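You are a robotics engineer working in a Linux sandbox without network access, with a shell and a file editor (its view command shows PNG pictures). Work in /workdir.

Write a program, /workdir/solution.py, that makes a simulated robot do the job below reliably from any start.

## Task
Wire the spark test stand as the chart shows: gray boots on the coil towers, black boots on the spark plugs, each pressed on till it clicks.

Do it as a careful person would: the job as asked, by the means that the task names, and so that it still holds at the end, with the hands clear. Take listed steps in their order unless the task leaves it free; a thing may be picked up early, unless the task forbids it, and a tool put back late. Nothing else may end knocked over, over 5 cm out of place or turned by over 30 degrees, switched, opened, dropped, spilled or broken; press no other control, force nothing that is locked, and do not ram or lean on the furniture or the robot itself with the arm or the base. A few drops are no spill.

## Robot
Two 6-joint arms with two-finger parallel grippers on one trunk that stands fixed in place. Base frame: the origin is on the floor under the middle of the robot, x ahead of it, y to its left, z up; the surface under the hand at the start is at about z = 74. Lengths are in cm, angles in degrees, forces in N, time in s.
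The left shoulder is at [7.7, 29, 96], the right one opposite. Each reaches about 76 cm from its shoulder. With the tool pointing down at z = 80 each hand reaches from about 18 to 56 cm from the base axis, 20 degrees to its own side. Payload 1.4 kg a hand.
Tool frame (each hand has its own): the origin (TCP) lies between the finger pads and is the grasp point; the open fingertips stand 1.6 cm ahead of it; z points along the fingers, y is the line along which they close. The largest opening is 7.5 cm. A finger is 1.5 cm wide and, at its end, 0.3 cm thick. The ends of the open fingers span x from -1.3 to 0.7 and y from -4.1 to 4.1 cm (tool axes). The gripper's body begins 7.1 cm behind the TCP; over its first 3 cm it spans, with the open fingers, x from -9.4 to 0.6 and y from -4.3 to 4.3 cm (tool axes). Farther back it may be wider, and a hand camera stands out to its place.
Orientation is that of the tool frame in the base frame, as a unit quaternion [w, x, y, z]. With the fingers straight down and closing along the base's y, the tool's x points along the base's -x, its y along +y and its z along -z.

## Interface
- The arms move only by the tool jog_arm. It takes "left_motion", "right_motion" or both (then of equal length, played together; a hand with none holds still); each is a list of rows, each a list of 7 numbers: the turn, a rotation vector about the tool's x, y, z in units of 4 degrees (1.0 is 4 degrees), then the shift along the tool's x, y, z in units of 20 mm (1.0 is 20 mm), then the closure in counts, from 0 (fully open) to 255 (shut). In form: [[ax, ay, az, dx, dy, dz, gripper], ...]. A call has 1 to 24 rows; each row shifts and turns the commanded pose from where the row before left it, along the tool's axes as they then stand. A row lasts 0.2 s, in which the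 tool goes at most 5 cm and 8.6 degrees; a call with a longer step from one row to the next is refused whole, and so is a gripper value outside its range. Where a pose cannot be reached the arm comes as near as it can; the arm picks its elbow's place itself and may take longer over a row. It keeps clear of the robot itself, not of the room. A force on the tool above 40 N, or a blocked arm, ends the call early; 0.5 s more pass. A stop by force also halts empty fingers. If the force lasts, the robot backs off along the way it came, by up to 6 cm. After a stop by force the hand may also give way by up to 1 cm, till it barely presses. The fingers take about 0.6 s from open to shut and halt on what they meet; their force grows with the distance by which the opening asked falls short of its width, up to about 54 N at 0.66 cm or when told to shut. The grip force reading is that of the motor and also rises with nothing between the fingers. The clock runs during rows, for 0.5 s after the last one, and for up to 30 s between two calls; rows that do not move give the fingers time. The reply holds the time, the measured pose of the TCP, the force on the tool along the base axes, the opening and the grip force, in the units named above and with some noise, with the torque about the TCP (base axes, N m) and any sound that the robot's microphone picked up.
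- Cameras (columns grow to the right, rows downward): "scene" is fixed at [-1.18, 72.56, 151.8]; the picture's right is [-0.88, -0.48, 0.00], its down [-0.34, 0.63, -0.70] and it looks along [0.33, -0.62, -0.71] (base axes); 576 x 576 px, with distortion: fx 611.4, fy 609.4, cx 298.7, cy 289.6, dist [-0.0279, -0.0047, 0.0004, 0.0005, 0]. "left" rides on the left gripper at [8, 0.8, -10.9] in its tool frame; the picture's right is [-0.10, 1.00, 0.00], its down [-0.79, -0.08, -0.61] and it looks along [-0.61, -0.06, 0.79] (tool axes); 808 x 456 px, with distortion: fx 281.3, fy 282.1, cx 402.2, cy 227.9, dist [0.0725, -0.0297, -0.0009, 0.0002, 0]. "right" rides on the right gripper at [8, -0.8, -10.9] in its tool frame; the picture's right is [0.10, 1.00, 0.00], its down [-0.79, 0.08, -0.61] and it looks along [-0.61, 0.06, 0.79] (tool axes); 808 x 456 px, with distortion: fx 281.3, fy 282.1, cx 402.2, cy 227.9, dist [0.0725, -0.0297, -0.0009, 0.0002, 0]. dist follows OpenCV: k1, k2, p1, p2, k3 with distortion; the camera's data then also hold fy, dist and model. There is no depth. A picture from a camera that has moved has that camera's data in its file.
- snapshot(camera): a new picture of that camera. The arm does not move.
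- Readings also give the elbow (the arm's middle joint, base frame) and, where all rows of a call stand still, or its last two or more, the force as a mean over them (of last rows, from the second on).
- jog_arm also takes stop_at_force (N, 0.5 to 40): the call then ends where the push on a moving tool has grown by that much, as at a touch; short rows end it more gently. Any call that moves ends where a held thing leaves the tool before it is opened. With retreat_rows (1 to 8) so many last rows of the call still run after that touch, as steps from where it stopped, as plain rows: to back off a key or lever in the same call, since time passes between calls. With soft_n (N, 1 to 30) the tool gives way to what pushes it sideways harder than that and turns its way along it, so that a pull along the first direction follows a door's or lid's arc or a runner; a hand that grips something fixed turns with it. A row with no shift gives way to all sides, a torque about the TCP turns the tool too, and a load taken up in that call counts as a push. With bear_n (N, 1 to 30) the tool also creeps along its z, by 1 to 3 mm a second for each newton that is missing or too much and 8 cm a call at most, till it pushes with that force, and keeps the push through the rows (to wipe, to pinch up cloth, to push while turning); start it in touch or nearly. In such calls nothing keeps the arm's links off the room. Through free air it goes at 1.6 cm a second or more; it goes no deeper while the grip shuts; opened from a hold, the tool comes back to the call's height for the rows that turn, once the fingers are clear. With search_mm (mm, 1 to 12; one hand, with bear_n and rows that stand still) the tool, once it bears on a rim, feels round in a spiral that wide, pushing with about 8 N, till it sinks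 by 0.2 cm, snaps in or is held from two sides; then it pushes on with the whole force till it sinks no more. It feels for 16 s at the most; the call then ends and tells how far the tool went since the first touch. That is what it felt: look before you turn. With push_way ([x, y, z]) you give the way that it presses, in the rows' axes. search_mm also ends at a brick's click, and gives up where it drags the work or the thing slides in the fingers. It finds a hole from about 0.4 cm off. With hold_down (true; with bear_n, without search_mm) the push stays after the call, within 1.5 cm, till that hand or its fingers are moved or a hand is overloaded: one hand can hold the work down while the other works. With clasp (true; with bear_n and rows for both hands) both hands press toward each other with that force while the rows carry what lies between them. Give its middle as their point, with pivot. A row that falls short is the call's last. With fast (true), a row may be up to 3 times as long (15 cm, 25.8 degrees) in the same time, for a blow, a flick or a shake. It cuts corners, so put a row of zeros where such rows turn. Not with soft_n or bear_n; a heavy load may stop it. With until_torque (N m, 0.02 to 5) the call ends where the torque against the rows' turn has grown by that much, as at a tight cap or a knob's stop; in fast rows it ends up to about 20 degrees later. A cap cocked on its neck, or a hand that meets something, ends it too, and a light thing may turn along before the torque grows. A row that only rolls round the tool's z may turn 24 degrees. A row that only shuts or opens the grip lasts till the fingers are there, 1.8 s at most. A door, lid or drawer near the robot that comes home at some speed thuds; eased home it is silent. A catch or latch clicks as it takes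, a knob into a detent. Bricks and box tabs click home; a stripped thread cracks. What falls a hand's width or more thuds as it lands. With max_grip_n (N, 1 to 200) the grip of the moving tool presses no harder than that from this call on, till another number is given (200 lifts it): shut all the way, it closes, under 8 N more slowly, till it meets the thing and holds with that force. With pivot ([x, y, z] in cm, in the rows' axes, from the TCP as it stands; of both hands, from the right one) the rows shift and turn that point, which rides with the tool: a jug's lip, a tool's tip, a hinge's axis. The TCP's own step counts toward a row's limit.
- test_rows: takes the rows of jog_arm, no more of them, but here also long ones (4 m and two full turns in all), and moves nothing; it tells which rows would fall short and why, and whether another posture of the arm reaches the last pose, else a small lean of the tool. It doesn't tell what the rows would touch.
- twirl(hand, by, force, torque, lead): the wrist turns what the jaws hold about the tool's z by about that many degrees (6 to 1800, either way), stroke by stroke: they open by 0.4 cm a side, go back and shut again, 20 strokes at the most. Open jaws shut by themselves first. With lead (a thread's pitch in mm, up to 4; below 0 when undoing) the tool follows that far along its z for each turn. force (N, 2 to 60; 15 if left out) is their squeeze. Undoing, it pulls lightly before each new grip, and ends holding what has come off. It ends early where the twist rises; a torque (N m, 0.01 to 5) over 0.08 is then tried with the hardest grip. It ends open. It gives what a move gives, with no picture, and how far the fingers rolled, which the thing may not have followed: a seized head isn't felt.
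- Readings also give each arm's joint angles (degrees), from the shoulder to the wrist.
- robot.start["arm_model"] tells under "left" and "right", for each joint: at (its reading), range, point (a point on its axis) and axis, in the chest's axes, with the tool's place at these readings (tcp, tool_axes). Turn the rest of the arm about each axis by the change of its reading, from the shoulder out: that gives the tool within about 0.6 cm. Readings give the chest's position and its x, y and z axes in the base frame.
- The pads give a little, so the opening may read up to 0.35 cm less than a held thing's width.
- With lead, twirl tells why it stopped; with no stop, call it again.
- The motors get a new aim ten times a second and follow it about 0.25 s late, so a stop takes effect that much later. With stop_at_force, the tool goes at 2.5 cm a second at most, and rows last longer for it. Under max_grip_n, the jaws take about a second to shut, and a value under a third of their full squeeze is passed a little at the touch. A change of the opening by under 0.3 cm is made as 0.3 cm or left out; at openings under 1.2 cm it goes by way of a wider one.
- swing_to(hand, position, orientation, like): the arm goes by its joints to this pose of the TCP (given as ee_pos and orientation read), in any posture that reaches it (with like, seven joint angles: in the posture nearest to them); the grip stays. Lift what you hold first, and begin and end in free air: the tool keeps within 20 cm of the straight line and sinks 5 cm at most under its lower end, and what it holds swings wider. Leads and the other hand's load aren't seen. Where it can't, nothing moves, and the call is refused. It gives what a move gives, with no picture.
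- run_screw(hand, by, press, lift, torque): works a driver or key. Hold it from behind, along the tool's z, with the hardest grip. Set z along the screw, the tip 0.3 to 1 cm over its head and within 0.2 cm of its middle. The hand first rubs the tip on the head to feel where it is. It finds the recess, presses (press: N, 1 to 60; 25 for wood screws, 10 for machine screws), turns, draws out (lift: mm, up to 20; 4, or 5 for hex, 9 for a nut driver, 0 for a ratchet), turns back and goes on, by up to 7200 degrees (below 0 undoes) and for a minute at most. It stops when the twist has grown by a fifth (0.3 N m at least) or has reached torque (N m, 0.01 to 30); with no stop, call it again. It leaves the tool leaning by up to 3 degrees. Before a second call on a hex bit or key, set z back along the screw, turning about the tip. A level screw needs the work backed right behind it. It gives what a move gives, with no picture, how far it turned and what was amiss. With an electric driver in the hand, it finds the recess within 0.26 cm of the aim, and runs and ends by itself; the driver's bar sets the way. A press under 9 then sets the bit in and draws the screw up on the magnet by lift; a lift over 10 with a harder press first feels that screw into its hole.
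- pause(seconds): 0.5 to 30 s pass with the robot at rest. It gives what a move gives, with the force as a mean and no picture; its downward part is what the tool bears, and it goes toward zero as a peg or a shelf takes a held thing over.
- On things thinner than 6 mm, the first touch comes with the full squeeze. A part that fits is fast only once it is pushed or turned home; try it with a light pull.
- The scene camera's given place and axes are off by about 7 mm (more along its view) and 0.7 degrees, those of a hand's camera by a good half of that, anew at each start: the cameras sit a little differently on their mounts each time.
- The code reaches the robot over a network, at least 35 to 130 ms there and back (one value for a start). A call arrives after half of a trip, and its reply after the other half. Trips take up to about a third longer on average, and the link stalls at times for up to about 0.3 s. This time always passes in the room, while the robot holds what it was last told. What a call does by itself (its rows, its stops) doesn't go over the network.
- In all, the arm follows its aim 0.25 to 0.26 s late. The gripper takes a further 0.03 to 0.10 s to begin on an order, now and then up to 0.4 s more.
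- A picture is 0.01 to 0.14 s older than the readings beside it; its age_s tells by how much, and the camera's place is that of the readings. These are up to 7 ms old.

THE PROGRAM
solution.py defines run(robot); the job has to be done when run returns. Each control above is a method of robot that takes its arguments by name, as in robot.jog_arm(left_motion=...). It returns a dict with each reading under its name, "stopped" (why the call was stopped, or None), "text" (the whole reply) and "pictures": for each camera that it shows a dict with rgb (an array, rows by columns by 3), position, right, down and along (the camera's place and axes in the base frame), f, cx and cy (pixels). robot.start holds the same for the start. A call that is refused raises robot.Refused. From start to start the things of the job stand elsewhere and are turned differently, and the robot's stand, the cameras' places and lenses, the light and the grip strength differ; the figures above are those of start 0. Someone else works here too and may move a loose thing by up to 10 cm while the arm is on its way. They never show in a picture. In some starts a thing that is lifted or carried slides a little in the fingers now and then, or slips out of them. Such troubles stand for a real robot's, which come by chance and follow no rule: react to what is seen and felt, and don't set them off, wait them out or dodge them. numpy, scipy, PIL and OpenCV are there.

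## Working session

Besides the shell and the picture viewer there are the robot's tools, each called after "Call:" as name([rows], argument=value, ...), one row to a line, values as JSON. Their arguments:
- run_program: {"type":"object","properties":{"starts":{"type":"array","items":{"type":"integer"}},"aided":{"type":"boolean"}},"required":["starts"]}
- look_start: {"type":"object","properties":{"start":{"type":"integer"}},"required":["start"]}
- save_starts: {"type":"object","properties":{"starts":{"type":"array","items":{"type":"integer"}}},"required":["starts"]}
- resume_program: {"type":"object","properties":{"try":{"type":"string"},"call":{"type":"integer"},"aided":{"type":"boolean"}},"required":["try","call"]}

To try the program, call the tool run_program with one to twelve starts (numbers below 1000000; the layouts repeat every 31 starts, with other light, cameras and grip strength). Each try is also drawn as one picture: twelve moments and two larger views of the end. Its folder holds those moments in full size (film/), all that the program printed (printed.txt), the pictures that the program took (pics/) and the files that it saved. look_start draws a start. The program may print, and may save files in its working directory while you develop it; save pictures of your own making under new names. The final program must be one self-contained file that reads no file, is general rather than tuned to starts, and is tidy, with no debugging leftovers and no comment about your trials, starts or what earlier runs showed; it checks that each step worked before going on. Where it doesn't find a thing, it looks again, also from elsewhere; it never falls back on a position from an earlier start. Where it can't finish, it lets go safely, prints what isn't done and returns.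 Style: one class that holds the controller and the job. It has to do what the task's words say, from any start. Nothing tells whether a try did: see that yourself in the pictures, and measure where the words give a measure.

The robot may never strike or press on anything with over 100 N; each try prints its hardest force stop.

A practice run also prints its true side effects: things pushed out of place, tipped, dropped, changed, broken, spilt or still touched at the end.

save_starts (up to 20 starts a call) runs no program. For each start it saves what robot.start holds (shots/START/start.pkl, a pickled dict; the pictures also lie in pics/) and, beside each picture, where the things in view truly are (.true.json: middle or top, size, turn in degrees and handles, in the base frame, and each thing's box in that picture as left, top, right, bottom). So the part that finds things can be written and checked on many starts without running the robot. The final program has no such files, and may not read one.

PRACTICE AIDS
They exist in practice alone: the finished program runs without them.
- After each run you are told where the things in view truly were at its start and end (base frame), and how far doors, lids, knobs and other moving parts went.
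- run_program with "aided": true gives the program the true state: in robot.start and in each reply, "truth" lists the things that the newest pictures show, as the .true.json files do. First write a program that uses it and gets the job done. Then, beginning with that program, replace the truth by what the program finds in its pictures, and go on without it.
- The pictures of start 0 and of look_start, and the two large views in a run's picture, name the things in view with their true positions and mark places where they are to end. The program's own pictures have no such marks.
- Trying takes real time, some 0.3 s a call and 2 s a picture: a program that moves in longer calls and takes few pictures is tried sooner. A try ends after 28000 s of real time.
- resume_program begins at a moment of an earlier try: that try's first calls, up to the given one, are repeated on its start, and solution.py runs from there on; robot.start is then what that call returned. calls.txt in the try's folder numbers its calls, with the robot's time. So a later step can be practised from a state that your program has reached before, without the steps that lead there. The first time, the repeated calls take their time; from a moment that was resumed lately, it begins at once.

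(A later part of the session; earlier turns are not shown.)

```bash
cd /workdir; sed -n 278,375p src/j_job.py
```

```text
        return (self.strain(hand, poses, gap, balls) + self.strain(hand, lifted(poses, rolled, 4.5), gap, balls) / 2
                + np.minimum(0.3 * shortfall(clutter, 0.4), 1.5).reshape(poses.shape[:2]) + 1.5 * LEANS[:, None] ** 2)

    def plan(self, boot, source, post, hands=HANDS):
        """The hand, lean and grip that suit taking a boot and, if one is given, putting it on a post.

        The cost leaves out what the post alone would cost.
        """
        (grips, dislike), plans, least = grip_choices(boot.kind, either_way=not (source or post)), [], np.inf
        for hand in hands:
            ahead = dislike + (self.post_strain(hand, post, grips).min(axis=0) if post else 0)
            cost = self.post_strain(hand, source, grips) if source else self.table_strain(hand, boot, grips)
            cost, least = cost + ahead + 0.15 * (hand != self.hand), min(least, ahead.min())
            lean, grip = np.unravel_index(cost.argmin(), cost.shape)
            plans.append(SimpleNamespace(cost=cost.min(), hand=hand, roll=ROLLS[lean], grip=grips[grip]))
        best = min(plans, key=lambda plan: plan.cost)
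        best.cost -= least
        return best

    def plan_pinch(self, lead):
        """Where the present hand best takes a lead by its cable."""
        (poses, nodes, dislike), gap, balls = pinch_choices(lead), OPENING["cable"], self.obstacles()
        poses = off_table(poses, gap, 0.3)
        clutter = np.vstack([np.c_[other.points, GIRTH] for other in [lead] + self.lying])
        cost = (dislike + self.strain(self.hand, poses, gap, balls, 1.2) + self.failures_at(lead.points[nodes])
                + self.strain(self.hand, frame(origin=4 * Z) @ poses, gap, balls, 1.2) / 2
                + np.minimum(0.5 * shortfall(ball_clearance(poses, gap, clutter), 0.6), 3))
        best = cost.argmin()
        return SimpleNamespace(cost=cost[best], pose=poses[best], cable=lead.points[nodes[best] - 2:nodes[best] + 3])

    def failures_at(self, points):
        return sum(np.linalg.norm(points - spot, axis=-1) < 2 for spot in self.spurned)

    def bother(self, lead, post):
        """How hard it is to take a lead by its gray boot and, if one is given, put that on a post."""
        gray = lead.boots.get("gray")
        if not gray:
            return BLOCKED
        return self.plan(gray, None, post).cost + 0.7 * self.failures_at(along(gray, 2.0)) + 4 * max(0.8 - gray.merit, 0)

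    # ---- finding boots

    def find_lead(self, post):
        """The loose lead that is best taken next to a tower: on top of the others, and most in the way."""
        def dislike(lead):
            return (min(self.bother(lead, post), 2) / 2 + 3 * sum(max(beneath(lead, other), 0) for other in leads)
                    + 0.06 * apart(lead.points, tip_of(post)[None] - 7 * X).min() + self.failures_at(lead.points).max() / 2
                    + 1.5 * (len(lead.boots) < 2) + 3 * ("gray" not in lead.boots))

        near = side_of(post)
        fixed_ends = np.array([along(boot, -1.0) for boot in self.mounted()] + [99 * X])
        for side, spots in ((near, SIDE_VIEWS), (near, WIDER_VIEWS), (-near, SIDE_VIEWS)):
            self.use("left" if side > 0 else "right")
            views = self.survey([([x, y * side, 0], heading * side, 28) for x, y, heading in spots])
            leads = traced_leads(views, [boot for boot in self.loose if boot.merit > 0.55])
            choices = [lead for lead in leads if np.linalg.norm(lead.points[:, None] - fixed_ends, axis=2).min() > 1.5]
            if choices:
                best = min(choices, key=dislike)
                self.lying = [lead for lead in leads if lead is not best]
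                return best
        raise RuntimeError("no loose lead was found")

    def find_black(self, lead):
        """The loose black boot whose cable runs toward that of a lead's gray boot."""
        tower = self.places[lead, "gray"]
        tip, side = tip_of(tower), side_of(tower)
        self.use("left" if side > 0 else "right")
        junction, bend = np.array([-5.5, tip[1] + 7 * side, 1]), np.array([-15, tip[1] + 2.5 * side, 1])
        foreign = [other.boots["black"] for other in self.lying if "black" in other.boots]

        def misfit(boot):
            known = any(np.linalg.norm(along(boot, 0.0) - along(other, 0.0)) < 1.5 for other in foreign)
            return (np.linalg.norm(along(boot, -10.0) - bend) + 0.5 * np.linalg.norm(along(boot, 0.0) - junction)
                    + 9 * known + 10 * max(0.8 - boot.merit, 0))

        for looks in (((0, 0), (3, -60)), ((-7, -40), (7, 20)), ((-3, -90), (-9, 20))):
            self.survey([(junction + [1.5, shift * side, 0], heading * side, 23) for shift, heading in looks])
            boots = [boot for boot in self.loose if boot.kind == "black" and misfit(boot) < 14]
            if boots:
                return min(boots, key=misfit)
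        raise RuntimeError("the black boot wasn't found")

    def see_on(self, post):
        """The boot that hangs or sits on a post, as it shows from here."""
        boot = fit_boot(self.look(), boot_on(post, self.depths[post], (4, 5, 0.35, 0.3, 0.2)))
        mouth = along(boot, length_of(boot.kind)) - tip_of(post)
        if boot.merit < 0.15 or np.linalg.norm(mouth[1:]) > 0.7:
            self.forget(post)
            raise RuntimeError(f"the boot has come off {post}")
        self.depths[post] = mouth[0]
        return boot

    def forget(self, post):
        self.places = {boot: place for boot, place in self.places.items() if place != post}
        del self.depths[post]

    # ---- handling boots
```

```bash
cd /workdir; cat src/a_head.py src/c_arm.py src/d_hand.py src/e_stand.py
```

```text
import itertools
from contextlib import suppress
from copy import copy
from types import SimpleNamespace

import cv2
import numpy as np
from scipy.spatial.transform import Rotation

cv2.setNumThreads(1)
X, Y, Z = np.eye(3)
TABLE = 74.0


# ---------------------------------------------------------------- geometry

def unit(v):
    v = np.asarray(v, float)
    return v / np.maximum(np.linalg.norm(v, axis=-1, keepdims=True), 1e-12)


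def turn(vector):
    """Rotation matrix of a rotation vector in radians."""
    return cv2.Rodrigues(np.asarray(vector, float))[0]


def turn_of(matrix):
    return Rotation.from_matrix(matrix).as_rotvec()


def frame(rotation=np.eye(3), origin=(0, 0, 0)):
    pose = np.tile(np.eye(4), np.broadcast_shapes(np.shape(rotation)[:-2], np.shape(origin)[:-1]) + (1, 1))
    pose[..., :3, :3], pose[..., :3, 3] = rotation, origin
    return pose


def inverse(pose):
    return frame(pose[:3, :3].T, -pose[:3, :3].T @ pose[:3, 3])


def apply(pose, points):
    return np.asarray(points, float) @ pose[:3, :3].T + pose[:3, 3]


def nudge(step):
    """Small motion: rotation vector, then shift."""
    return frame(turn(step[:3]), step[3:6])


def step_of(pose):
    return np.r_[turn_of(pose[:3, :3]), pose[:3, 3]]


def across(axis):
    """Two unit vectors square to an axis; the first one is level."""
    first = unit(np.cross(Z if abs(axis[2]) < 0.99 else X, axis))
    return first, np.cross(axis, first)


# --------------------------------------------------------------- kinematics

HANDS = {"left": 1, "right": -1}
DOWN = np.diag([-1.0, 1.0, -1.0])
BASE = np.array([6.0, 30.0, 96.0])
WRIST = np.array([-4.42, 0.0, -16.62])
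SHOULDER, UPPER_ARM, FOREARM, LINK, CROOK = 2.0, 26.4, 25.22, 7.4, np.radians(13.76)
STIFFNESS = 100 * np.array([400, 600, 600, 24, 15, 10.0])  # N cm per rad
LIMITS = np.radians([[-148, 173], [-88, 118], [2, 175], [-88, 88], [2, 178], [-118, 118]])


def about(axis, angles):
    """Rotation matrices about a coordinate axis (0, 1 or 2), for any array of angles."""
    angles = np.asarray(angles, float)
    i, j = (axis + 1) % 3, (axis + 2) % 3
    matrices = np.zeros(angles.shape + (3, 3))
    matrices[..., axis, axis] = 1
    matrices[..., i, i] = matrices[..., j, j] = np.cos(angles)
    matrices[..., j, i], matrices[..., i, j] = np.sin(angles), -np.sin(angles)
    return matrices


def attitude(yaw=0.0, pitch=0.0, roll=0.0):
    """Tool axes: fingers down, tipped ahead by pitch, leant about the heading by roll (degrees)."""
    return about(2, np.radians(yaw)) @ about(0, np.radians(roll)) @ about(1, -np.radians(pitch)) @ DOWN


def mirrored(hand, poses):
    """The right arm is the mirror image of the left one."""
    flip = np.array([1, HANDS[hand], 1, 1])
    return poses * flip * flip[:, None]


def joints_for(hand, poses, errors=0.0):
    """Joint readings for tool poses, and how far (rad) they stay from a limit; negative out of reach."""
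    poses = mirrored(hand, poses)
    wrist = poses[..., :3, 3] + poses[..., :3, :3] @ WRIST - BASE
    azimuth = np.arctan2(wrist[..., 1], wrist[..., 0])
    local = about(2, -azimuth) @ poses[..., :3, :3] @ DOWN
    dip = np.arctan2(local[..., 0, 2], local[..., 2, 2])
    out = np.hypot(wrist[..., 0], wrist[..., 1]) - SHOULDER + LINK * np.sin(dip)
    up = wrist[..., 2] + LINK * np.cos(dip)
    cosine = (out ** 2 + up ** 2 - UPPER_ARM ** 2 - FOREARM ** 2) / (2 * UPPER_ARM * FOREARM)
    bend = np.arccos(np.clip(cosine, -1, 1))
    lift = np.arctan2(out, up) - np.arctan2(FOREARM * np.sin(bend), UPPER_ARM + FOREARM * np.cos(bend))
    joints = np.stack([-azimuth, lift, bend + CROOK, np.pi + dip - lift - bend - CROOK,
                       np.arccos(np.clip(local[..., 1, 2], -1, 1)),
                       np.arctan2(local[..., 1, 0], local[..., 1, 1])], axis=-1) - errors
    room = np.minimum(joints - LIMITS[:, 0], LIMITS[:, 1] - joints).min(axis=-1)
    return joints, np.minimum(room, 3 * (0.97 - cosine))


def chain(hand, joints):
    """Tool pose for joint angles, with each joint's axis and a point on it."""
    heading = about(2, -joints[0])
    slopes = np.cumsum(joints[1:4]) - [0, CROOK, 0]
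    links = np.array([UPPER_ARM, FOREARM, LINK])[:, None] * np.stack([np.sin(slopes), 0 * slopes, np.cos(slopes)], 1)
    knees = BASE + np.cumsum(np.vstack([SHOULDER * X, links]), axis=0) @ heading.T
    dipped = heading @ about(1, slopes[2] - np.pi)
    leant = dipped @ about(0, joints[4] - np.pi / 2)
    axes = leant @ about(2, joints[5]) @ DOWN
    flip = np.array([1, HANDS[hand], 1])
    spins = np.array([-Z, heading[:, 1], heading[:, 1], heading[:, 1], dipped[:, 0], leant[:, 2]])
    return (mirrored(hand, frame(axes, knees[3] - axes @ WRIST)), spins * flip * HANDS[hand],
            np.vstack([BASE, knees, knees[3]]) * flip)


def yielding(hand, joints, point, force):
    """How far the soft joints must be commanded beyond their angles to exert a force at a point."""
    _, spins, origins = chain(hand, joints)
    return np.cross(spins, point - origins) @ force / STIFFNESS


def joint_path(hand, stops, stride):
    """Joint angles from stop to stop, in steps that shift the tool by a stride at most."""
    path = []
    for start, end in zip(stops, stops[1:]):
        poses = [chain(hand, joints)[0] for joints in np.linspace(start, end, 9)]
        turns, shifts = 8 * np.linalg.norm([step_of(inverse(a) @ b).reshape(2, 3) for a, b in zip(poses, poses[1:])],
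                                           axis=2).max(axis=0)
        path += list(np.linspace(start, end, int(max(shifts / stride, turns / 0.12, abs(end - start).max() / 0.11)) + 2)[1:])
    return path


# -------------------------------------------------------------------- hand

FINGER_BACK = 0.68
FINGER = np.array([[1.36, -0.87, 0.25], [-1.38, -3.0, 0.75], [-5.3, -7.1, 2.45], [-7.1, -9.4, 2.45]])  # z, x, thickness


def finger_corners(gap, side):
    """Corners of a finger's cross-sections, from the tip to the root."""
    return np.array([[(x, side * (gap / 2 + y), z) for x in (FINGER_BACK, front) for y in (0, thickness)]
                     for z, front, thickness in FINGER])


def hand_mask(view, gap):
    """Where the hand shows in its own camera; the view's pose is in the tool frame."""
    solids = [np.array(list(itertools.product((-9.4, 0.8), (-4.5, 4.5), (-10.0, -6.2))))]
    for side in (1, -1):
        corners = finger_corners(gap, side)
        solids += [corners[:2], corners[1:]]
    return covered(view, solids)


def finger_edges(view, gap):
    """Points on the fingers' outlines, their pixels, normals and the signs of their contrast."""
    outer = [(FINGER_BACK, 0.25, 1.36), (FINGER_BACK, 0.754, -1.38), (FINGER_BACK, 1.72, -3.67)]
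    tip = [(FINGER_BACK, 0, 1.36), (FINGER_BACK, 0.25, 1.36)]
    inner = [(-0.87, 0.01, 1.31), (-2.59, 0.07, -0.7), (-4.17, 0.14, -3.3)]
    lines = [(outer, (14, 22), -Y), (tip, (3,), -Z), (inner, (8, 10), Y)]
    points, tangents, inward = [], [], []
    for side, (line, counts, way) in itertools.product((1, -1), lines):
        line = (np.array(line) + [0, gap / 2, 0]) * [1, side, 1]
        for start, end, count in zip(line, line[1:], counts):
            points.append(start + np.linspace(0.15, 0.85, count)[:, None] * (end - start))
            tangents.append(np.tile(unit(end - start), (count, 1)))
            inward.append(np.tile(way * [1, side, 1], (count, 1)))
    points = np.vstack(points)
    pixels, normals = normals_in(view, points, np.vstack(tangents))
    return points, pixels, normals, -np.sign(((project(view, points + 0.05 * np.vstack(inward)) - pixels) * normals).sum(1))


def find_mount(shots, nominal):
    """The camera's true place on the tool, from the fingers' outlines in (view, gap) pairs."""
    shifts = np.array(list(itertools.product(*(np.arange(-r, r + 0.01, r / 11) for r in (1.2, 1.2, 2.2)))))
    score = 0
    for view, gap in shots:
        view.pose = nominal
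        points, _, normals, signs = (part[::3] for part in finger_edges(view, gap))
        level = cv2.GaussianBlur(np.log(view.light + 15), (0, 0), 1.5)
        slope = np.dstack([cv2.Sobel(level, cv2.CV_32F, 1, 0), cv2.Sobel(level, cv2.CV_32F, 0, 1)])
        pixels = to_pixels(view, apply(inverse(nominal), points)[None] - shifts[:, None])
        score = score + np.tanh((sample(slope, pixels) * normals).sum(2) * signs).sum(1)
    mount = nominal @ frame(origin=shifts[score.argmax()])
    prior = np.diag(np.repeat((0.006, 0.6), 3) ** -2.0)
    for reach in (5, 3):
        parts = []
        for view, gap in shots:
            view.pose = mount
            points, pixels, normals, signs = finger_edges(view, gap)
            parts.append((-motion_jacobian(view, mount, points, normals),
                          *edge_peaks(view.light, pixels, normals, signs, reach, view.red)))
        step, _, weight = settle(*map(np.vstack, zip(*parts)), (2, 2, 1.5, 1, 1, 0.7, 0.7), prior,
                                 step_of(inverse(mount) @ nominal), np.zeros(6))
        mount = mount @ nudge(step)
    return mount, float((weight > 0.5).mean())


# ------------------------------------------------------------------- stand
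# Stand frame: origin on the table under the middle of the tower tips, x along the towers and plugs.

TOWERS, PLUGS = "ABCDEFGH", "12345678"
COLUMNS = 14.0 - 4.0 * np.arange(8)
TOWER_Z, PLUG_Z, PLUG_X = 3.76, 10.35, 5.9


def stand_model():
    model = SimpleNamespace(boxes=[], cones=[])
    add_box(model, (-0.3, 12.9), (-19.5, 19.5), (0, 0.6), 0.2)
    add_box(model, (2.42, 6.72), (-15.75, 15.75), (0.6, 5.6), 0.15)
    add_box(model, (10.45, 12.45), (-17, 17), (8.8, 11.78), 0.45)
    add_box(model, (10.45, 12.45), (-16, 16), (11.78, 11.79), 0.85, False)
    add_box(model, (10.64, 10.9), (-14.1, 14.1), (6.3, 8.8), 0.2)
    add_box(model, (10.63, 10.64), (-8, 8), (6.32, 8.38), 0.45)
    for side in (1, -1):
        add_box(model, (10.66, 12.2), sorted((14.07 * side, 15.95 * side)), (0.6, 8.8), 0.15)
        for x in (1.1, 11.3):
            add_turned(model, (x, 18.1 * side, 0), Z, [(0.6, 0.8), (1.2, 0.7)], 0.4, False)
    for y in COLUMNS:
        add_turned(model, (0, y, TOWER_Z), X, [(-0.01, 0.24), (0, 0.24)], 0.5)
        add_turned(model, (0, y, TOWER_Z), X, [(0, 0.4), (0.3, 0.62)], 0.15, False)
        add_turned(model, (0, y, TOWER_Z), X, [(0.3, 0.62), (2.42, 0.62)], 0.15)
        add_turned(model, (0, y, PLUG_Z), X, [(PLUG_X, 0.3), (6.48, 0.3)], 0.7, False)
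        add_turned(model, (0, y, PLUG_Z), X, [(6.48, 0.47), (8.15, 0.47), (8.15, 0.6), (9.6, 0.6)], 0.9)
        add_turned(model, (0, y, PLUG_Z), X, [(9.6, 0.8), (10.45, 0.8)], 0.6, False)
    return model


def correlation(view, level, blocked, pixels, shades):
    """For each row of pixels, how well the picture's shades there go with the expected ones."""
    used = ~flagged(blocked, pixels)
    seen, known = (used * (values - (used * values).sum(1, keepdims=True) / (used.sum(1, keepdims=True) + 1e-9))
                   for values in (sample(level, pixels), np.log(shades)))
    return (seen * known).sum(1) / np.sqrt((seen ** 2).sum(1) * (known ** 2).sum(1) + 1e-9), used.mean(1)


def find_stand(view, model, blocked):
    """The stand's pose on the table that matches the picture's shades best, and their correlation."""
    eye, level = view.pose[:3, 3], cv2.GaussianBlur(np.log(view.light + 15), (0, 0), 1.5)
    aims = np.array([(x, y, 0) for x in np.arange(-3, 15, 2.0) for y in np.linspace(-23, 23, 17)]
                    + [(x, y, 11.6) for x in (11.3, 12.2) for y in np.linspace(-15, 15, 16)])

    def search(middle, spans, counts):
        local_eye = about(2, -middle[2]) @ (eye - [middle[0], middle[1], TABLE])
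        rays = unit(aims - local_eye)
        reach, shades = cast(model, local_eye, rays)
        points = local_eye + rays * np.minimum(reach, -local_eye[2] / rays[:, 2])[:, None]
        trials = middle + np.array(list(itertools.product(*(np.linspace(-s, s, n) for s, n in zip(spans, counts)))))
        placed = points @ about(2, -trials[:, 2]) + np.c_[trials[:, :2], np.full(len(trials), TABLE)][:, None]
        score, share = correlation(view, level, blocked, project(view, placed), shades)
        score *= np.minimum(share / 0.6, 1)
        return score.max(), tuple(trials[score.argmax()])

    _, best = max(search(np.array([39.0, y, 0.0]), (15, 12, 0.3), (25, 21, 7)) for y in (-25, 0, 25))
    match, best = search(np.array(best), (2.5, 2.5, 0.1), (11, 11, 9))
    return frame(about(2, best[2]), [best[0], best[1], TABLE]), match


def home_in(view, model, blocked, covariance):
    """Bring a view that may be far off near to the stand by its shades; returns their correlation."""
    eye, random = view.pose[:3, 3], np.random.default_rng(0)
    aims = random.uniform([-3, -23, 0], [15, 23, 0], (700, 3))
    aims[:250] = random.uniform([6, -18, 10], [13, 18, 11.6], (250, 3))
    aims = aims[~flagged(blocked, project(view, aims))]
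    if len(aims) < 60:
        return 0.0
    rays = unit(aims - eye)
    reach, shades = cast(model, eye, rays)
    reach = np.minimum(reach, -eye[2] / np.minimum(rays[:, 2], -1e-3))
    near = reach < np.linalg.norm(aims - eye, axis=1) + 22
    local, shades = apply(inverse(view.pose), eye + rays * reach[:, None])[near], shades[near]
    level = cv2.GaussianBlur(np.log(view.light + 15), (0, 0), 2)
    stiffness, mean, spread = np.linalg.inv(covariance), np.zeros(6), covariance
    for count in (900, 400, 300, 300):
        steps = random.multivariate_normal(mean, spread, count)
        steps[0] = mean
        moved = (local - steps[:, None, 3:]) @ Rotation.from_rotvec(steps[:, :3]).as_matrix()
        score, share = correlation(view, level, blocked, to_pixels(view, moved), shades)
        merit = score * np.minimum(share / 0.7, 1) - 0.003 * ((steps @ stiffness) * steps).sum(1)
        best = np.argsort(-merit)[:24]
        mean, spread = steps[best[:8]].mean(axis=0), 1.3 * np.cov(steps[best].T) + 0.005 * covariance
    view.pose = view.pose @ nudge(steps[best[0]])
    return float(score[best[0]])
```

```bash
cd /workdir; cat src/f_boots.py src/f_cables.py
```

```text
# ------------------------------------------------------------------- boots
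# A boot's frame has its origin where the cable enters it, and x toward its mouth.

CABLE = 0.315
PADS = np.array([-0.2, 0, 0.7])  # where the fingers hold a boot, in the tool's frame
PROFILE = {"gray": np.array([(0, 0.41), (1.62, 1.01), (4.2, 1.01)]),
           "black": np.array([(0, 0.41), (1.98, 0.855), (5.17, 0.855)])}
END_PROBES = np.array([  # along the boot, toward the eye, aside; weight: red is due if it is positive, else none is
    (-0.2, 0.35, 0, 3), (-0.7, 0.35, 0, 2), (-1.3, 0.3, 0, 1.5), (-1.9, 0.3, 0, 0.6),
    (0.25, 0.5, 0, -3), (0.7, 0.65, 0, -2), (1.4, 0.9, 0, -1), (2.5, 0.9, 0, -0.7), (3.5, 0.9, 0, -0.5),
    *((s, toward, side * aside, weight) for side in (1, -1) for s, toward, aside, weight in (
        (-0.25, 0.25, 0.2, 1.5), (-1.2, 0.25, 0.2, 1), (0.3, 0.35, 0.35, -2), (0.9, 0.5, 0.55, -1.5),
        (1.6, 0.5, 0.75, -0.8), (-0.3, 0, 0.6, -0.5), (-1.3, 0, 0.6, -0.4)))])

STUB = np.array([(0, -1.5, 1), (-2, -4, 1), (2, -4, 1), (0, -8, 1),  # pixels about a held cable's end; 1: red is due
                 (0, 2.5, 0), (0, 6, 0), (-5, 3, 0), (5, 3, 0), (-9, 0, 0), (9, 0, 0)])


def boot_at(kind, junction, axis, spread):
    """A boot and its uncertainty; spread is of its pitch, yaw (degrees) and place along, aside and up."""
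    scale = np.r_[1e-3, np.radians(spread[:2]), spread[2:]]
    return SimpleNamespace(kind=kind, pose=frame(np.column_stack([axis, *across(axis)]), junction),
                           covariance=np.diag(scale ** 2))


def loosened(boot, degrees, cm):
    extra = np.diag(np.r_[0, np.radians([degrees] * 2), [cm] * 3] ** 2)
    return SimpleNamespace(kind=boot.kind, pose=boot.pose, covariance=boot.covariance + extra)


def on_table(view, boot, doubt):
    """A boot moved along the line of sight till it lies on the table."""
    eye, middle = view.pose[:3, 3], along(boot, 2.5)
    shift = (middle - eye) * (PROFILE[boot.kind][-1, 1] + 0.03 - middle[2]) / (middle - eye)[2]
    return boot_at(boot.kind, boot.pose[:3, 3] + shift, boot.pose[:3, 0], (3, 3, doubt, doubt, 0.09))


def carried(pose, boot):
    """The same boot in another frame."""
    return SimpleNamespace(kind=boot.kind, pose=pose @ boot.pose, covariance=boot.covariance)


def length_of(kind):
    return PROFILE[kind][-1, 0]


def along(boot, distance):
    return boot.pose[:3, 3] + np.multiply.outer(distance, boot.pose[:3, 0])


def boot_hull(boot):
    ring = np.array([(0, np.cos(a), np.sin(a)) for a in np.arange(10) * np.pi / 5])
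    return apply(boot.pose, np.vstack([s * X + r * ring for s, r in PROFILE[boot.kind]]))


def probe_pixels(view, junctions, axes, probes):
    offset = view.pose[:3, 3] - junctions
    toward = unit(offset - axes * (offset * axes).sum(1, keepdims=True))
    return project(view, junctions[:, None] + probes[:, :3] @ np.stack([axes, toward, np.cross(axes, toward)], 1))


def end_score(view, junctions, axes):
    """How well, up to 1, a red cable ends at each junction, coming along its axis."""
    pixels = probe_pixels(view, junctions, axes, END_PROBES)
    weights = END_PROBES[:, 3]
    miss = np.abs(np.clip(2 * sample(view.redness, pixels) - 0.3, 0, 1) - (weights > 0))
    return 1 - np.where(flagged(view.hidden, pixels), 0.5 * (END_PROBES[:, 0] < 1), miss) @ np.abs(weights) / 10


def shade_of(view, boot):
    """The boot's lightness as a share of that of the table about it."""
    body = probe_pixels(view, boot.pose[None, :3, 3], boot.pose[None, :3, 0],
                        np.array([(s, 0.6, y) for s in np.arange(0.7, 3.6, 0.4) for y in (-0.3, 0.3)]))[0]
    around = project(view, along(boot, 2.0) * [1, 1, 0] + np.array(list(itertools.product(*[range(-6, 7, 2)] * 2, [0]))))
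    body, around = (sample(view.light, p[~flagged(view.hidden | view.red, p)]) for p in (body, around))
    return np.median(body) / np.percentile(around, 75) if len(body) > 4 and len(around) > 4 else np.nan


def boot_edges(view, boot):
    """Outline points and tangents of the boot and its cable, a point inside for each, and which are the cable's."""
    stations, radii = np.vstack([(-1.7, CABLE), (0, CABLE), PROFILE[boot.kind]]).T
    first, last = np.array([0, 2, 3]), np.array([1, 3, 4])
    points, tangents = turned_edges(view.pose[:3, 3], along(boot, stations[first]), np.tile(boot.pose[:3, 0], (3, 1)),
                                    stations[last] - stations[first], radii[first], radii[last], along=5, around=16)
    eye = apply(inverse(boot.pose), view.pose[:3, 3])
    taper = (radii[3] - radii[2]) / stations[3]
    near_arc, far_arc = np.array([0, 1, 2, 13, 14, 15]), np.arange(5, 11)
    shown = np.zeros(points.shape[:2], bool)
    shown[:, :10] = True
    shown[1] &= abs(radii[2] + taper * eye[0]) < 0.9 * np.hypot(eye[1], eye[2])
    shown[0, 26 + near_arc] = True
    shown[2, 26 + (near_arc if eye[0] < stations[-1] else far_arc)] = True
    cone = np.nonzero(shown)[0]
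    return points[shown], tangents[shown], along(boot, (stations[first] + stations[last])[cone] / 2), cone == 0


def fit_boot(view, boot):
    """The boot refined on one picture; its merit, about 1 at best, tells how well it shows there."""
    random, prior = np.random.default_rng(0), np.diag(np.r_[np.ones(6), 0.12, 0.12, 0.6, 0.7] ** -2)
    prior[:6, :6] = np.linalg.inv(boot.covariance)  # the other unknowns: the cable's bend, and how blur swells outlines
    mean, spread = np.zeros(6), boot.covariance
    for count in (2500, 600, 400):
        steps = np.vstack([mean, random.multivariate_normal(mean, spread, count)])
        axes = Rotation.from_rotvec(steps[:, :3]).apply(X) @ boot.pose[:3, :3].T
        merit = end_score(view, apply(boot.pose, steps[:, 3:]), axes) - 0.012 * ((steps @ prior[:6, :6]) * steps).sum(1)
        best = steps[np.argsort(-merit)[:20]]
        mean, spread = best[0], 0.5 * np.cov(best.T) + 0.02 * boot.covariance
    found = SimpleNamespace(kind=boot.kind, pose=boot.pose @ nudge(mean), eye=view.pose[:3, 3])
    beside_red = view.hidden | grown(view.red, 2)
    wide = int(np.clip(0.6 * view.focal[0] / np.linalg.norm(found.pose[:3, 3] - view.pose[:3, 3]), 5, 12))
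    for reach in (wide, 4):
        points, tangents, inside, cable = boot_edges(view, found)
        pixels, normals = normals_in(view, points, tangents)
        inward = np.sign(((project(view, inside) - pixels) * normals).sum(1))
        red = edge_peaks(view.tint, pixels, normals, inward, reach, view.hidden, 0.08)
        body = edge_peaks(view.light, pixels, normals, -inward * (boot.kind == "black"), reach, beside_red, 0.012)
        places, strength = (np.where(cable[:, None], a, b) for a, b in zip(red, body))
        jacobian = motion_jacobian(view, found.pose, points, normals)
        bendable = apply(inverse(found.pose), points)[:, :1] < -0.05
        jacobian = np.c_[jacobian, jacobian[:, 1:3] * bendable, inward * cable, inward * ~cable]
        pull, start = np.r_[step_of(inverse(found.pose) @ boot.pose), np.zeros(4)], np.zeros(10)
        if reach > 4:
            start, information, _ = settle(jacobian, places, strength * cable[:, None], (3, 3, 2), prior, pull, start)
            steps = random.multivariate_normal(start, 1.5 * np.linalg.inv(prior + information), 500)
            miss = places - (steps @ jacobian.T)[:, :, None]
            support = (np.sqrt(strength) / (1 + (miss / 1.2) ** 2)).max(axis=2).sum(axis=1)
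            start = steps[(support - 0.3 * (((steps - pull) @ prior) * (steps - pull)).sum(1)).argmax()]
        step, information, weight = settle(jacobian, places, strength, (1.5, 1.2, 1, 0.8, 0.8), prior, pull, start)
        found.pose = found.pose @ nudge(step)
    found.covariance = np.linalg.inv(prior + information)[:6, :6]
    found.end = float(end_score(view, found.pose[None, :3, 3], found.pose[None, :3, 0])[0])
    share = (weight > 0.5)[~cable].sum() / max((~cable & ~flagged(beside_red, pixels)).sum(), 12)
    found.merit = 1.6 * found.end + 0.6 * min(share, 0.9) - 1.1
    return found


def rim_pixels(view, boot, station, radius, squash=1.0):
    """Pixels of the near side of a circle about the boot's axis; the middle one faces the eye."""
    axis, angles = boot.pose[:3, 0], np.linspace(-0.8, 0.8, 9)[:, None]
    aside = unit(np.cross(axis, view.pose[:3, 3] - along(boot, station)))
    return project(view, along(boot, station) + radius * (np.cos(angles) * np.cross(aside, axis) + squash * np.sin(angles) * aside))


def end_pixels(view, boot):
    """Where the cable's end and the mouth's rim show in the picture."""
    return np.array([rim_pixels(view, boot, 0, CABLE)[4], rim_pixels(view, boot, *PROFILE[boot.kind][-1])[4]])


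def find_cable_end(view, near):
    """The pixel where a cable that comes down the picture enters its boot, or None."""
    spots = near + np.array(list(itertools.product(range(-9, 10), range(-40, 31))))
    spots = spots[((sample(view.redness, spots[:, None] + STUB[:, :2]) > 0.5) == STUB[:, 2]).all(axis=1)]
    if not len(spots):
        return None
    apart_from = np.linalg.norm(spots - spots[np.linalg.norm(spots - near, axis=1).argmin()], axis=1)
    end, steps = spots[apart_from < 7].mean(axis=0), np.arange(-10, 10.1, 0.5)
    grid = end + np.stack(np.meshgrid(steps, steps), axis=-1)
    tint = sample(view.tint, grid)
    column = np.average(steps, weights=np.maximum(tint[8:15].mean(axis=0) - 0.3 * tint.max(), 0))
    fall = -np.diff(tint[12:, np.abs(steps - column) < 1.6].mean(axis=1))
    return end + [column, np.average(steps[13:] - 0.25, weights=np.maximum(fall - 0.3 * fall.max(), 0))]


def mouth_evidence(view, boot, squash, shifts):
    """For each shift down the picture, how clearly (0 to 1) the boot's smooth body ends at its mouth there."""
    rim, way = rim_pixels(view, boot, *PROFILE[boot.kind][-1], squash), unit(np.diff(end_pixels(view, boot), axis=0))
    spots = rim[:, None, None] + (shifts[:, None] + np.array([-8, -6, -4, -2, -1, 1, 2]))[..., None] * way
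    level = np.log(sample(view.light, spots) + 20)
    edge = np.abs(level[..., 5:].sum(-1) - level[..., 3:5].sum(-1)) / 2
    return np.tanh(np.maximum(edge - 1.5 * np.abs(np.diff(level[..., :4])).max(-1), 0) / 0.15).mean(axis=0)


def fit_held(view, boot, gap):
    """A boot in the fingers, corrected for how it has slipped; None if it is gone. All is in the tool's frame."""
    expected = end_pixels(view, boot)
    end = find_cable_end(view, expected[0])
    if end is None:  # another cable may cover it
        return boot if sample(view.redness, expected[:1] - [0, 4])[0] > 0.5 else None
    slip = np.linalg.norm(end - expected[0])
    spread = np.array([0.025, 0.012, 0.08, 0.04, 0.02]) + slip * np.array([0.012, 0, 0.02, 0, 0.01])

    def moved(step):
        return carried(frame(origin=PADS) @ nudge(np.r_[0, step]) @ frame(origin=-PADS), boot)

    step, mouth, doubt = np.zeros(5), expected[1], 100.0
    for stage in range(4):
        now = end_pixels(view, moved(step))
        jacobian = np.stack([(end_pixels(view, moved(step + 1e-4 * e)) - now).ravel() / 1e-4 for e in np.eye(5)], axis=1)
        if stage == 2:
            shifts = np.arange(-2 * slip - 4, 2 * slip + 4, 0.25)
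            evidence = mouth_evidence(view, moved(step), min((gap + 0.1) / (2 * PROFILE[boot.kind][-1, 1]), 1), shifts)
            best = (evidence - 0.15 * (shifts / (slip + 3)) ** 2).argmax()
            if evidence[best] > 0.3:
                mouth, doubt = now[1] + shifts[best] * unit(now[1] - now[0]), 0.6
        weighted = jacobian.T * np.array([0.5, 0.5, 100, doubt]) ** -2
        step = np.linalg.solve(weighted @ jacobian + np.diag(spread ** -2), weighted @ (np.r_[end, mouth] - now.ravel() + jacobian @ step))
    return moved(step)


def shade_fits(view, boot, slack=0.0):
    shade = shade_of(view, boot)
    return shade < 0.55 + slack if boot.kind == "black" else shade > 0.5 - slack


def loose_boots(view, within=48.0):
    """All boots that lie on the table and show in the view."""
    spots = at_height(view, np.argwhere(view.red & ~view.hidden)[:, ::-1], 1.0)
    spots = spots[np.linalg.norm(spots - view.pose[:3, 3], axis=1) < within]
    spots = np.unique(np.rint(spots * 4), axis=0) / 4
    if not len(spots):
        return []
    headings = about(2, np.radians(np.arange(0, 360, 12)))[:, :, 0]
    scores = np.array([end_score(view, spots, np.tile(axis, (len(spots), 1))) for axis in headings])
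    score, heading = scores.max(axis=0), headings[scores.argmax(axis=0)]
    boots = []
    while score.max() > 0.55:
        k = score.argmax()
        score[np.linalg.norm(spots - spots[k], axis=1) < 1.0] = 0
        boots += [fit_boot(view, boot_at(kind, spots[k] - (1.0 - PROFILE[kind][-1, 1]) * Z, heading[k],
                                         (5, 10, 0.4, 0.4, 0.2))) for kind in PROFILE]
    return distinct([boot for boot in boots if boot.merit > 0.6 and shade_fits(view, boot)])


def distinct(boots):
    """The boots, best first, without second sightings of the same one."""
    kept = []
    for boot in sorted(boots, key=lambda boot: -boot.merit):
        if all(np.linalg.norm(along(boot, 0.7) - along(other, 0.7)) > 1.2 for other in kept):
            kept.append(boot)
    return kept


# ------------------------------------------------------------------ cables

STEP, NODES = 0.8, 41
LYING = np.interp(np.arange(NODES), [0, 12, 28, 40], [0.95, 0.35, 0.35, 0.95])  # heights along a lead that lies flat
GIRTH = np.r_[1.0, 1, 1, 0.9, 0.7, [CABLE] * NODES, 0.7, 0.9, 1, 1, 1]  # radii along a lead, from mouth to mouth


def triangulated(boot, views):
    """A boot from one view, placed along its line of sight by the others."""
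    sight = np.r_[0, 0, 0, unit(boot.eye - along(boot, 0.0)) @ boot.pose[:3, :3]]
    found, merits = copy(boot), [boot.merit]
    found.covariance = boot.covariance + 0.8 * np.outer(sight, sight)
    for view in views:
        hidden = flagged(view.hidden, project(view, along(found, np.array([-1.5, 0, 2])))).any()
        if np.linalg.norm(view.pose[:3, 3] - boot.eye) > 4 and not hidden:
            again = fit_boot(view, loosened(found, 2, 0.15))
            merits.append(again.merit)
            if again.merit > 0.6:
                found = again
    found.merit = np.mean(sorted(merits)[-2:])
    return found


def off_cable(view, points):
    """From 0 for points on the middle of a cable in the picture to 1 for points clear of all red; NaN if unseen."""
    if not hasattr(view, "inset"):
        inside, outside = (cv2.distanceTransform(np.uint8(mask), cv2.DIST_L2, 5) for mask in (view.red, ~view.red))
        view.inset = cv2.GaussianBlur(inside - outside, (0, 0), 0.8)
    pixels, depth = project(view, points), (points - view.pose[:3, 3]) @ view.pose[:3, 2]
    miss = np.clip((CABLE - sample(view.inset, pixels) * depth / view.focal[0]) / 0.6, 0, 1)
    return np.where(flagged(view.hidden, pixels), np.nan, miss ** 1.5)


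def trace(views, boot, others):
    """Points along a boot's cable and their misfit, by a beam search for a gently bent way to another boot."""
    random = np.random.default_rng(0)
    ends = np.array([along(other, 0.0) for other in others if other.kind != boot.kind] + [99 * Z])
    paths = along(boot, 0.0) + random.normal(0, [0.1, 0.1, 0.25], (60, 1, 3))
    ways, costs = np.tile(-boot.pose[:3, 0], (60, 1)), np.zeros(60)
    for node in range(1, NODES):
        parent = np.repeat(np.arange(len(costs)), 5000 // len(costs))
        supple = 0.16 + 0.24 * np.exp(-((node - NODES / 2) / 5) ** 4)
        swerve = random.normal(0, [1.3, 1.3, 0.8], (len(parent), 3)) * random.uniform(0.1, 1.3, (len(parent), 1))
        way = unit(ways[parent] + supple * swerve)
        points = paths[parent, -1] + STEP * way
        misses = np.array([off_cable(view, points) for view in views])
        short = np.linalg.norm(points[:, None] - ends, axis=2).min(axis=1) - (NODES - node) * STEP
        cost = (costs[parent] + 0.12 * ((way - ways[parent]) ** 2 @ [1, 1, 2.5]) / supple ** 2
                + 2 * (np.nansum(misses, axis=0) + 0.3) / (np.isfinite(misses).sum(axis=0) + 0.5)
                + 0.03 * np.abs(points[:, 2] - LYING[node]) + 0.1 * np.clip(short, 0, 3) ** 2)
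        order = np.argsort(cost)[:2500]
        cells = np.rint(np.c_[points * 2, way * 2.5])[order] @ 601.0 ** np.arange(6)[::-1]
        keep = order[np.sort(np.unique(cells, return_index=True)[1])[:250]]
        paths, ways, costs = np.concatenate([paths[parent[keep]], points[keep, None]], axis=1), way[keep], cost[keep]
    return paths[0], costs[0]


def apart(first, second):
    """Distances, as seen from above, between two sets of points."""
    return np.linalg.norm(first[:, None, :2] - second[None, :, :2], axis=2)


def traced_leads(views, boots):
    """The leads that these boots belong to: each with its boots by kind, and points from mouth to mouth."""
    found, leads = [(*trace(views, boot, boots), boot) for boot in boots], []
    for cable, misfit, boot in sorted(found, key=lambda entry: entry[1] - 15 * entry[2].merit):
        if misfit > 45 or any((apart(cable, lead.points).min(axis=1) < 0.7).mean() > 0.6 for lead in leads):
            continue
        misses = [np.linalg.norm(along(other, 0.0) - cable[-1]) + 9 * (other.kind == boot.kind) for other in boots]
        ends = [boots[np.argmin(misses)]] * int(min(misses) < 3)
        stations = STEP * np.arange(1, 6)
        beyond = along(ends[0], stations) if ends else cable[-1] + np.outer(stations, unit(cable[-1] - cable[-4]) * [1, 1, 0])
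        points = np.vstack([along(boot, stations[::-1]), cable, beyond])
        glow = [np.where(off_cable(view, points) < 0.3,
                         np.log(sample(cv2.dilate(view.tint, np.ones((3, 3))), project(view, points)) + 9), np.nan)
                for view in views]
        leads.append(SimpleNamespace(boots={end.kind: end for end in ends + [boot]}, points=points, glow=np.array(glow)))
    return leads


def beneath(lead, other):
    """From 1 if a lead clearly lies under another to -1 if on top: it is lower there, and in the other's shadow."""
    distance = apart(lead.points, other.points)
    if lead is other or distance.min() > 0.75:
        return 0.0
    lower = (other.points[:, 2] - lead.points[:, 2:])[distance < 0.9].mean()
    darker = (other.glow[:, None] - lead.glow[:, :, None])[:, distance < 1.7]
    return np.tanh(lower / 0.8 + np.nansum(darker) / (np.isfinite(darker).sum() + 10) / 0.05)


def lie_of(lead):
    """A level frame between a lead's boots; its x points away from the bend."""
    middle = lead.points[[2, -3]].mean(axis=0)
    way = middle - lead.points[20:31].mean(axis=0)
    return boot_pose([*middle[:2], 1.0], np.arctan2(way[1], way[0]))


def wing_of(lead):
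    """To which side of its gray boot's heading a lead bends: 1 to the left, -1 to the right."""
    pose = lead.boots["gray"].pose
    order = 1 if np.linalg.norm(lead.points[5] - pose[:3, 3]) < np.linalg.norm(lead.points[-6] - pose[:3, 3]) else -1
    ways = np.diff(lead.points[::order][13:-13], axis=0)
    return 1 if np.cross(ways[:-1], ways[1:])[:, 2].sum() < 0 else -1
```

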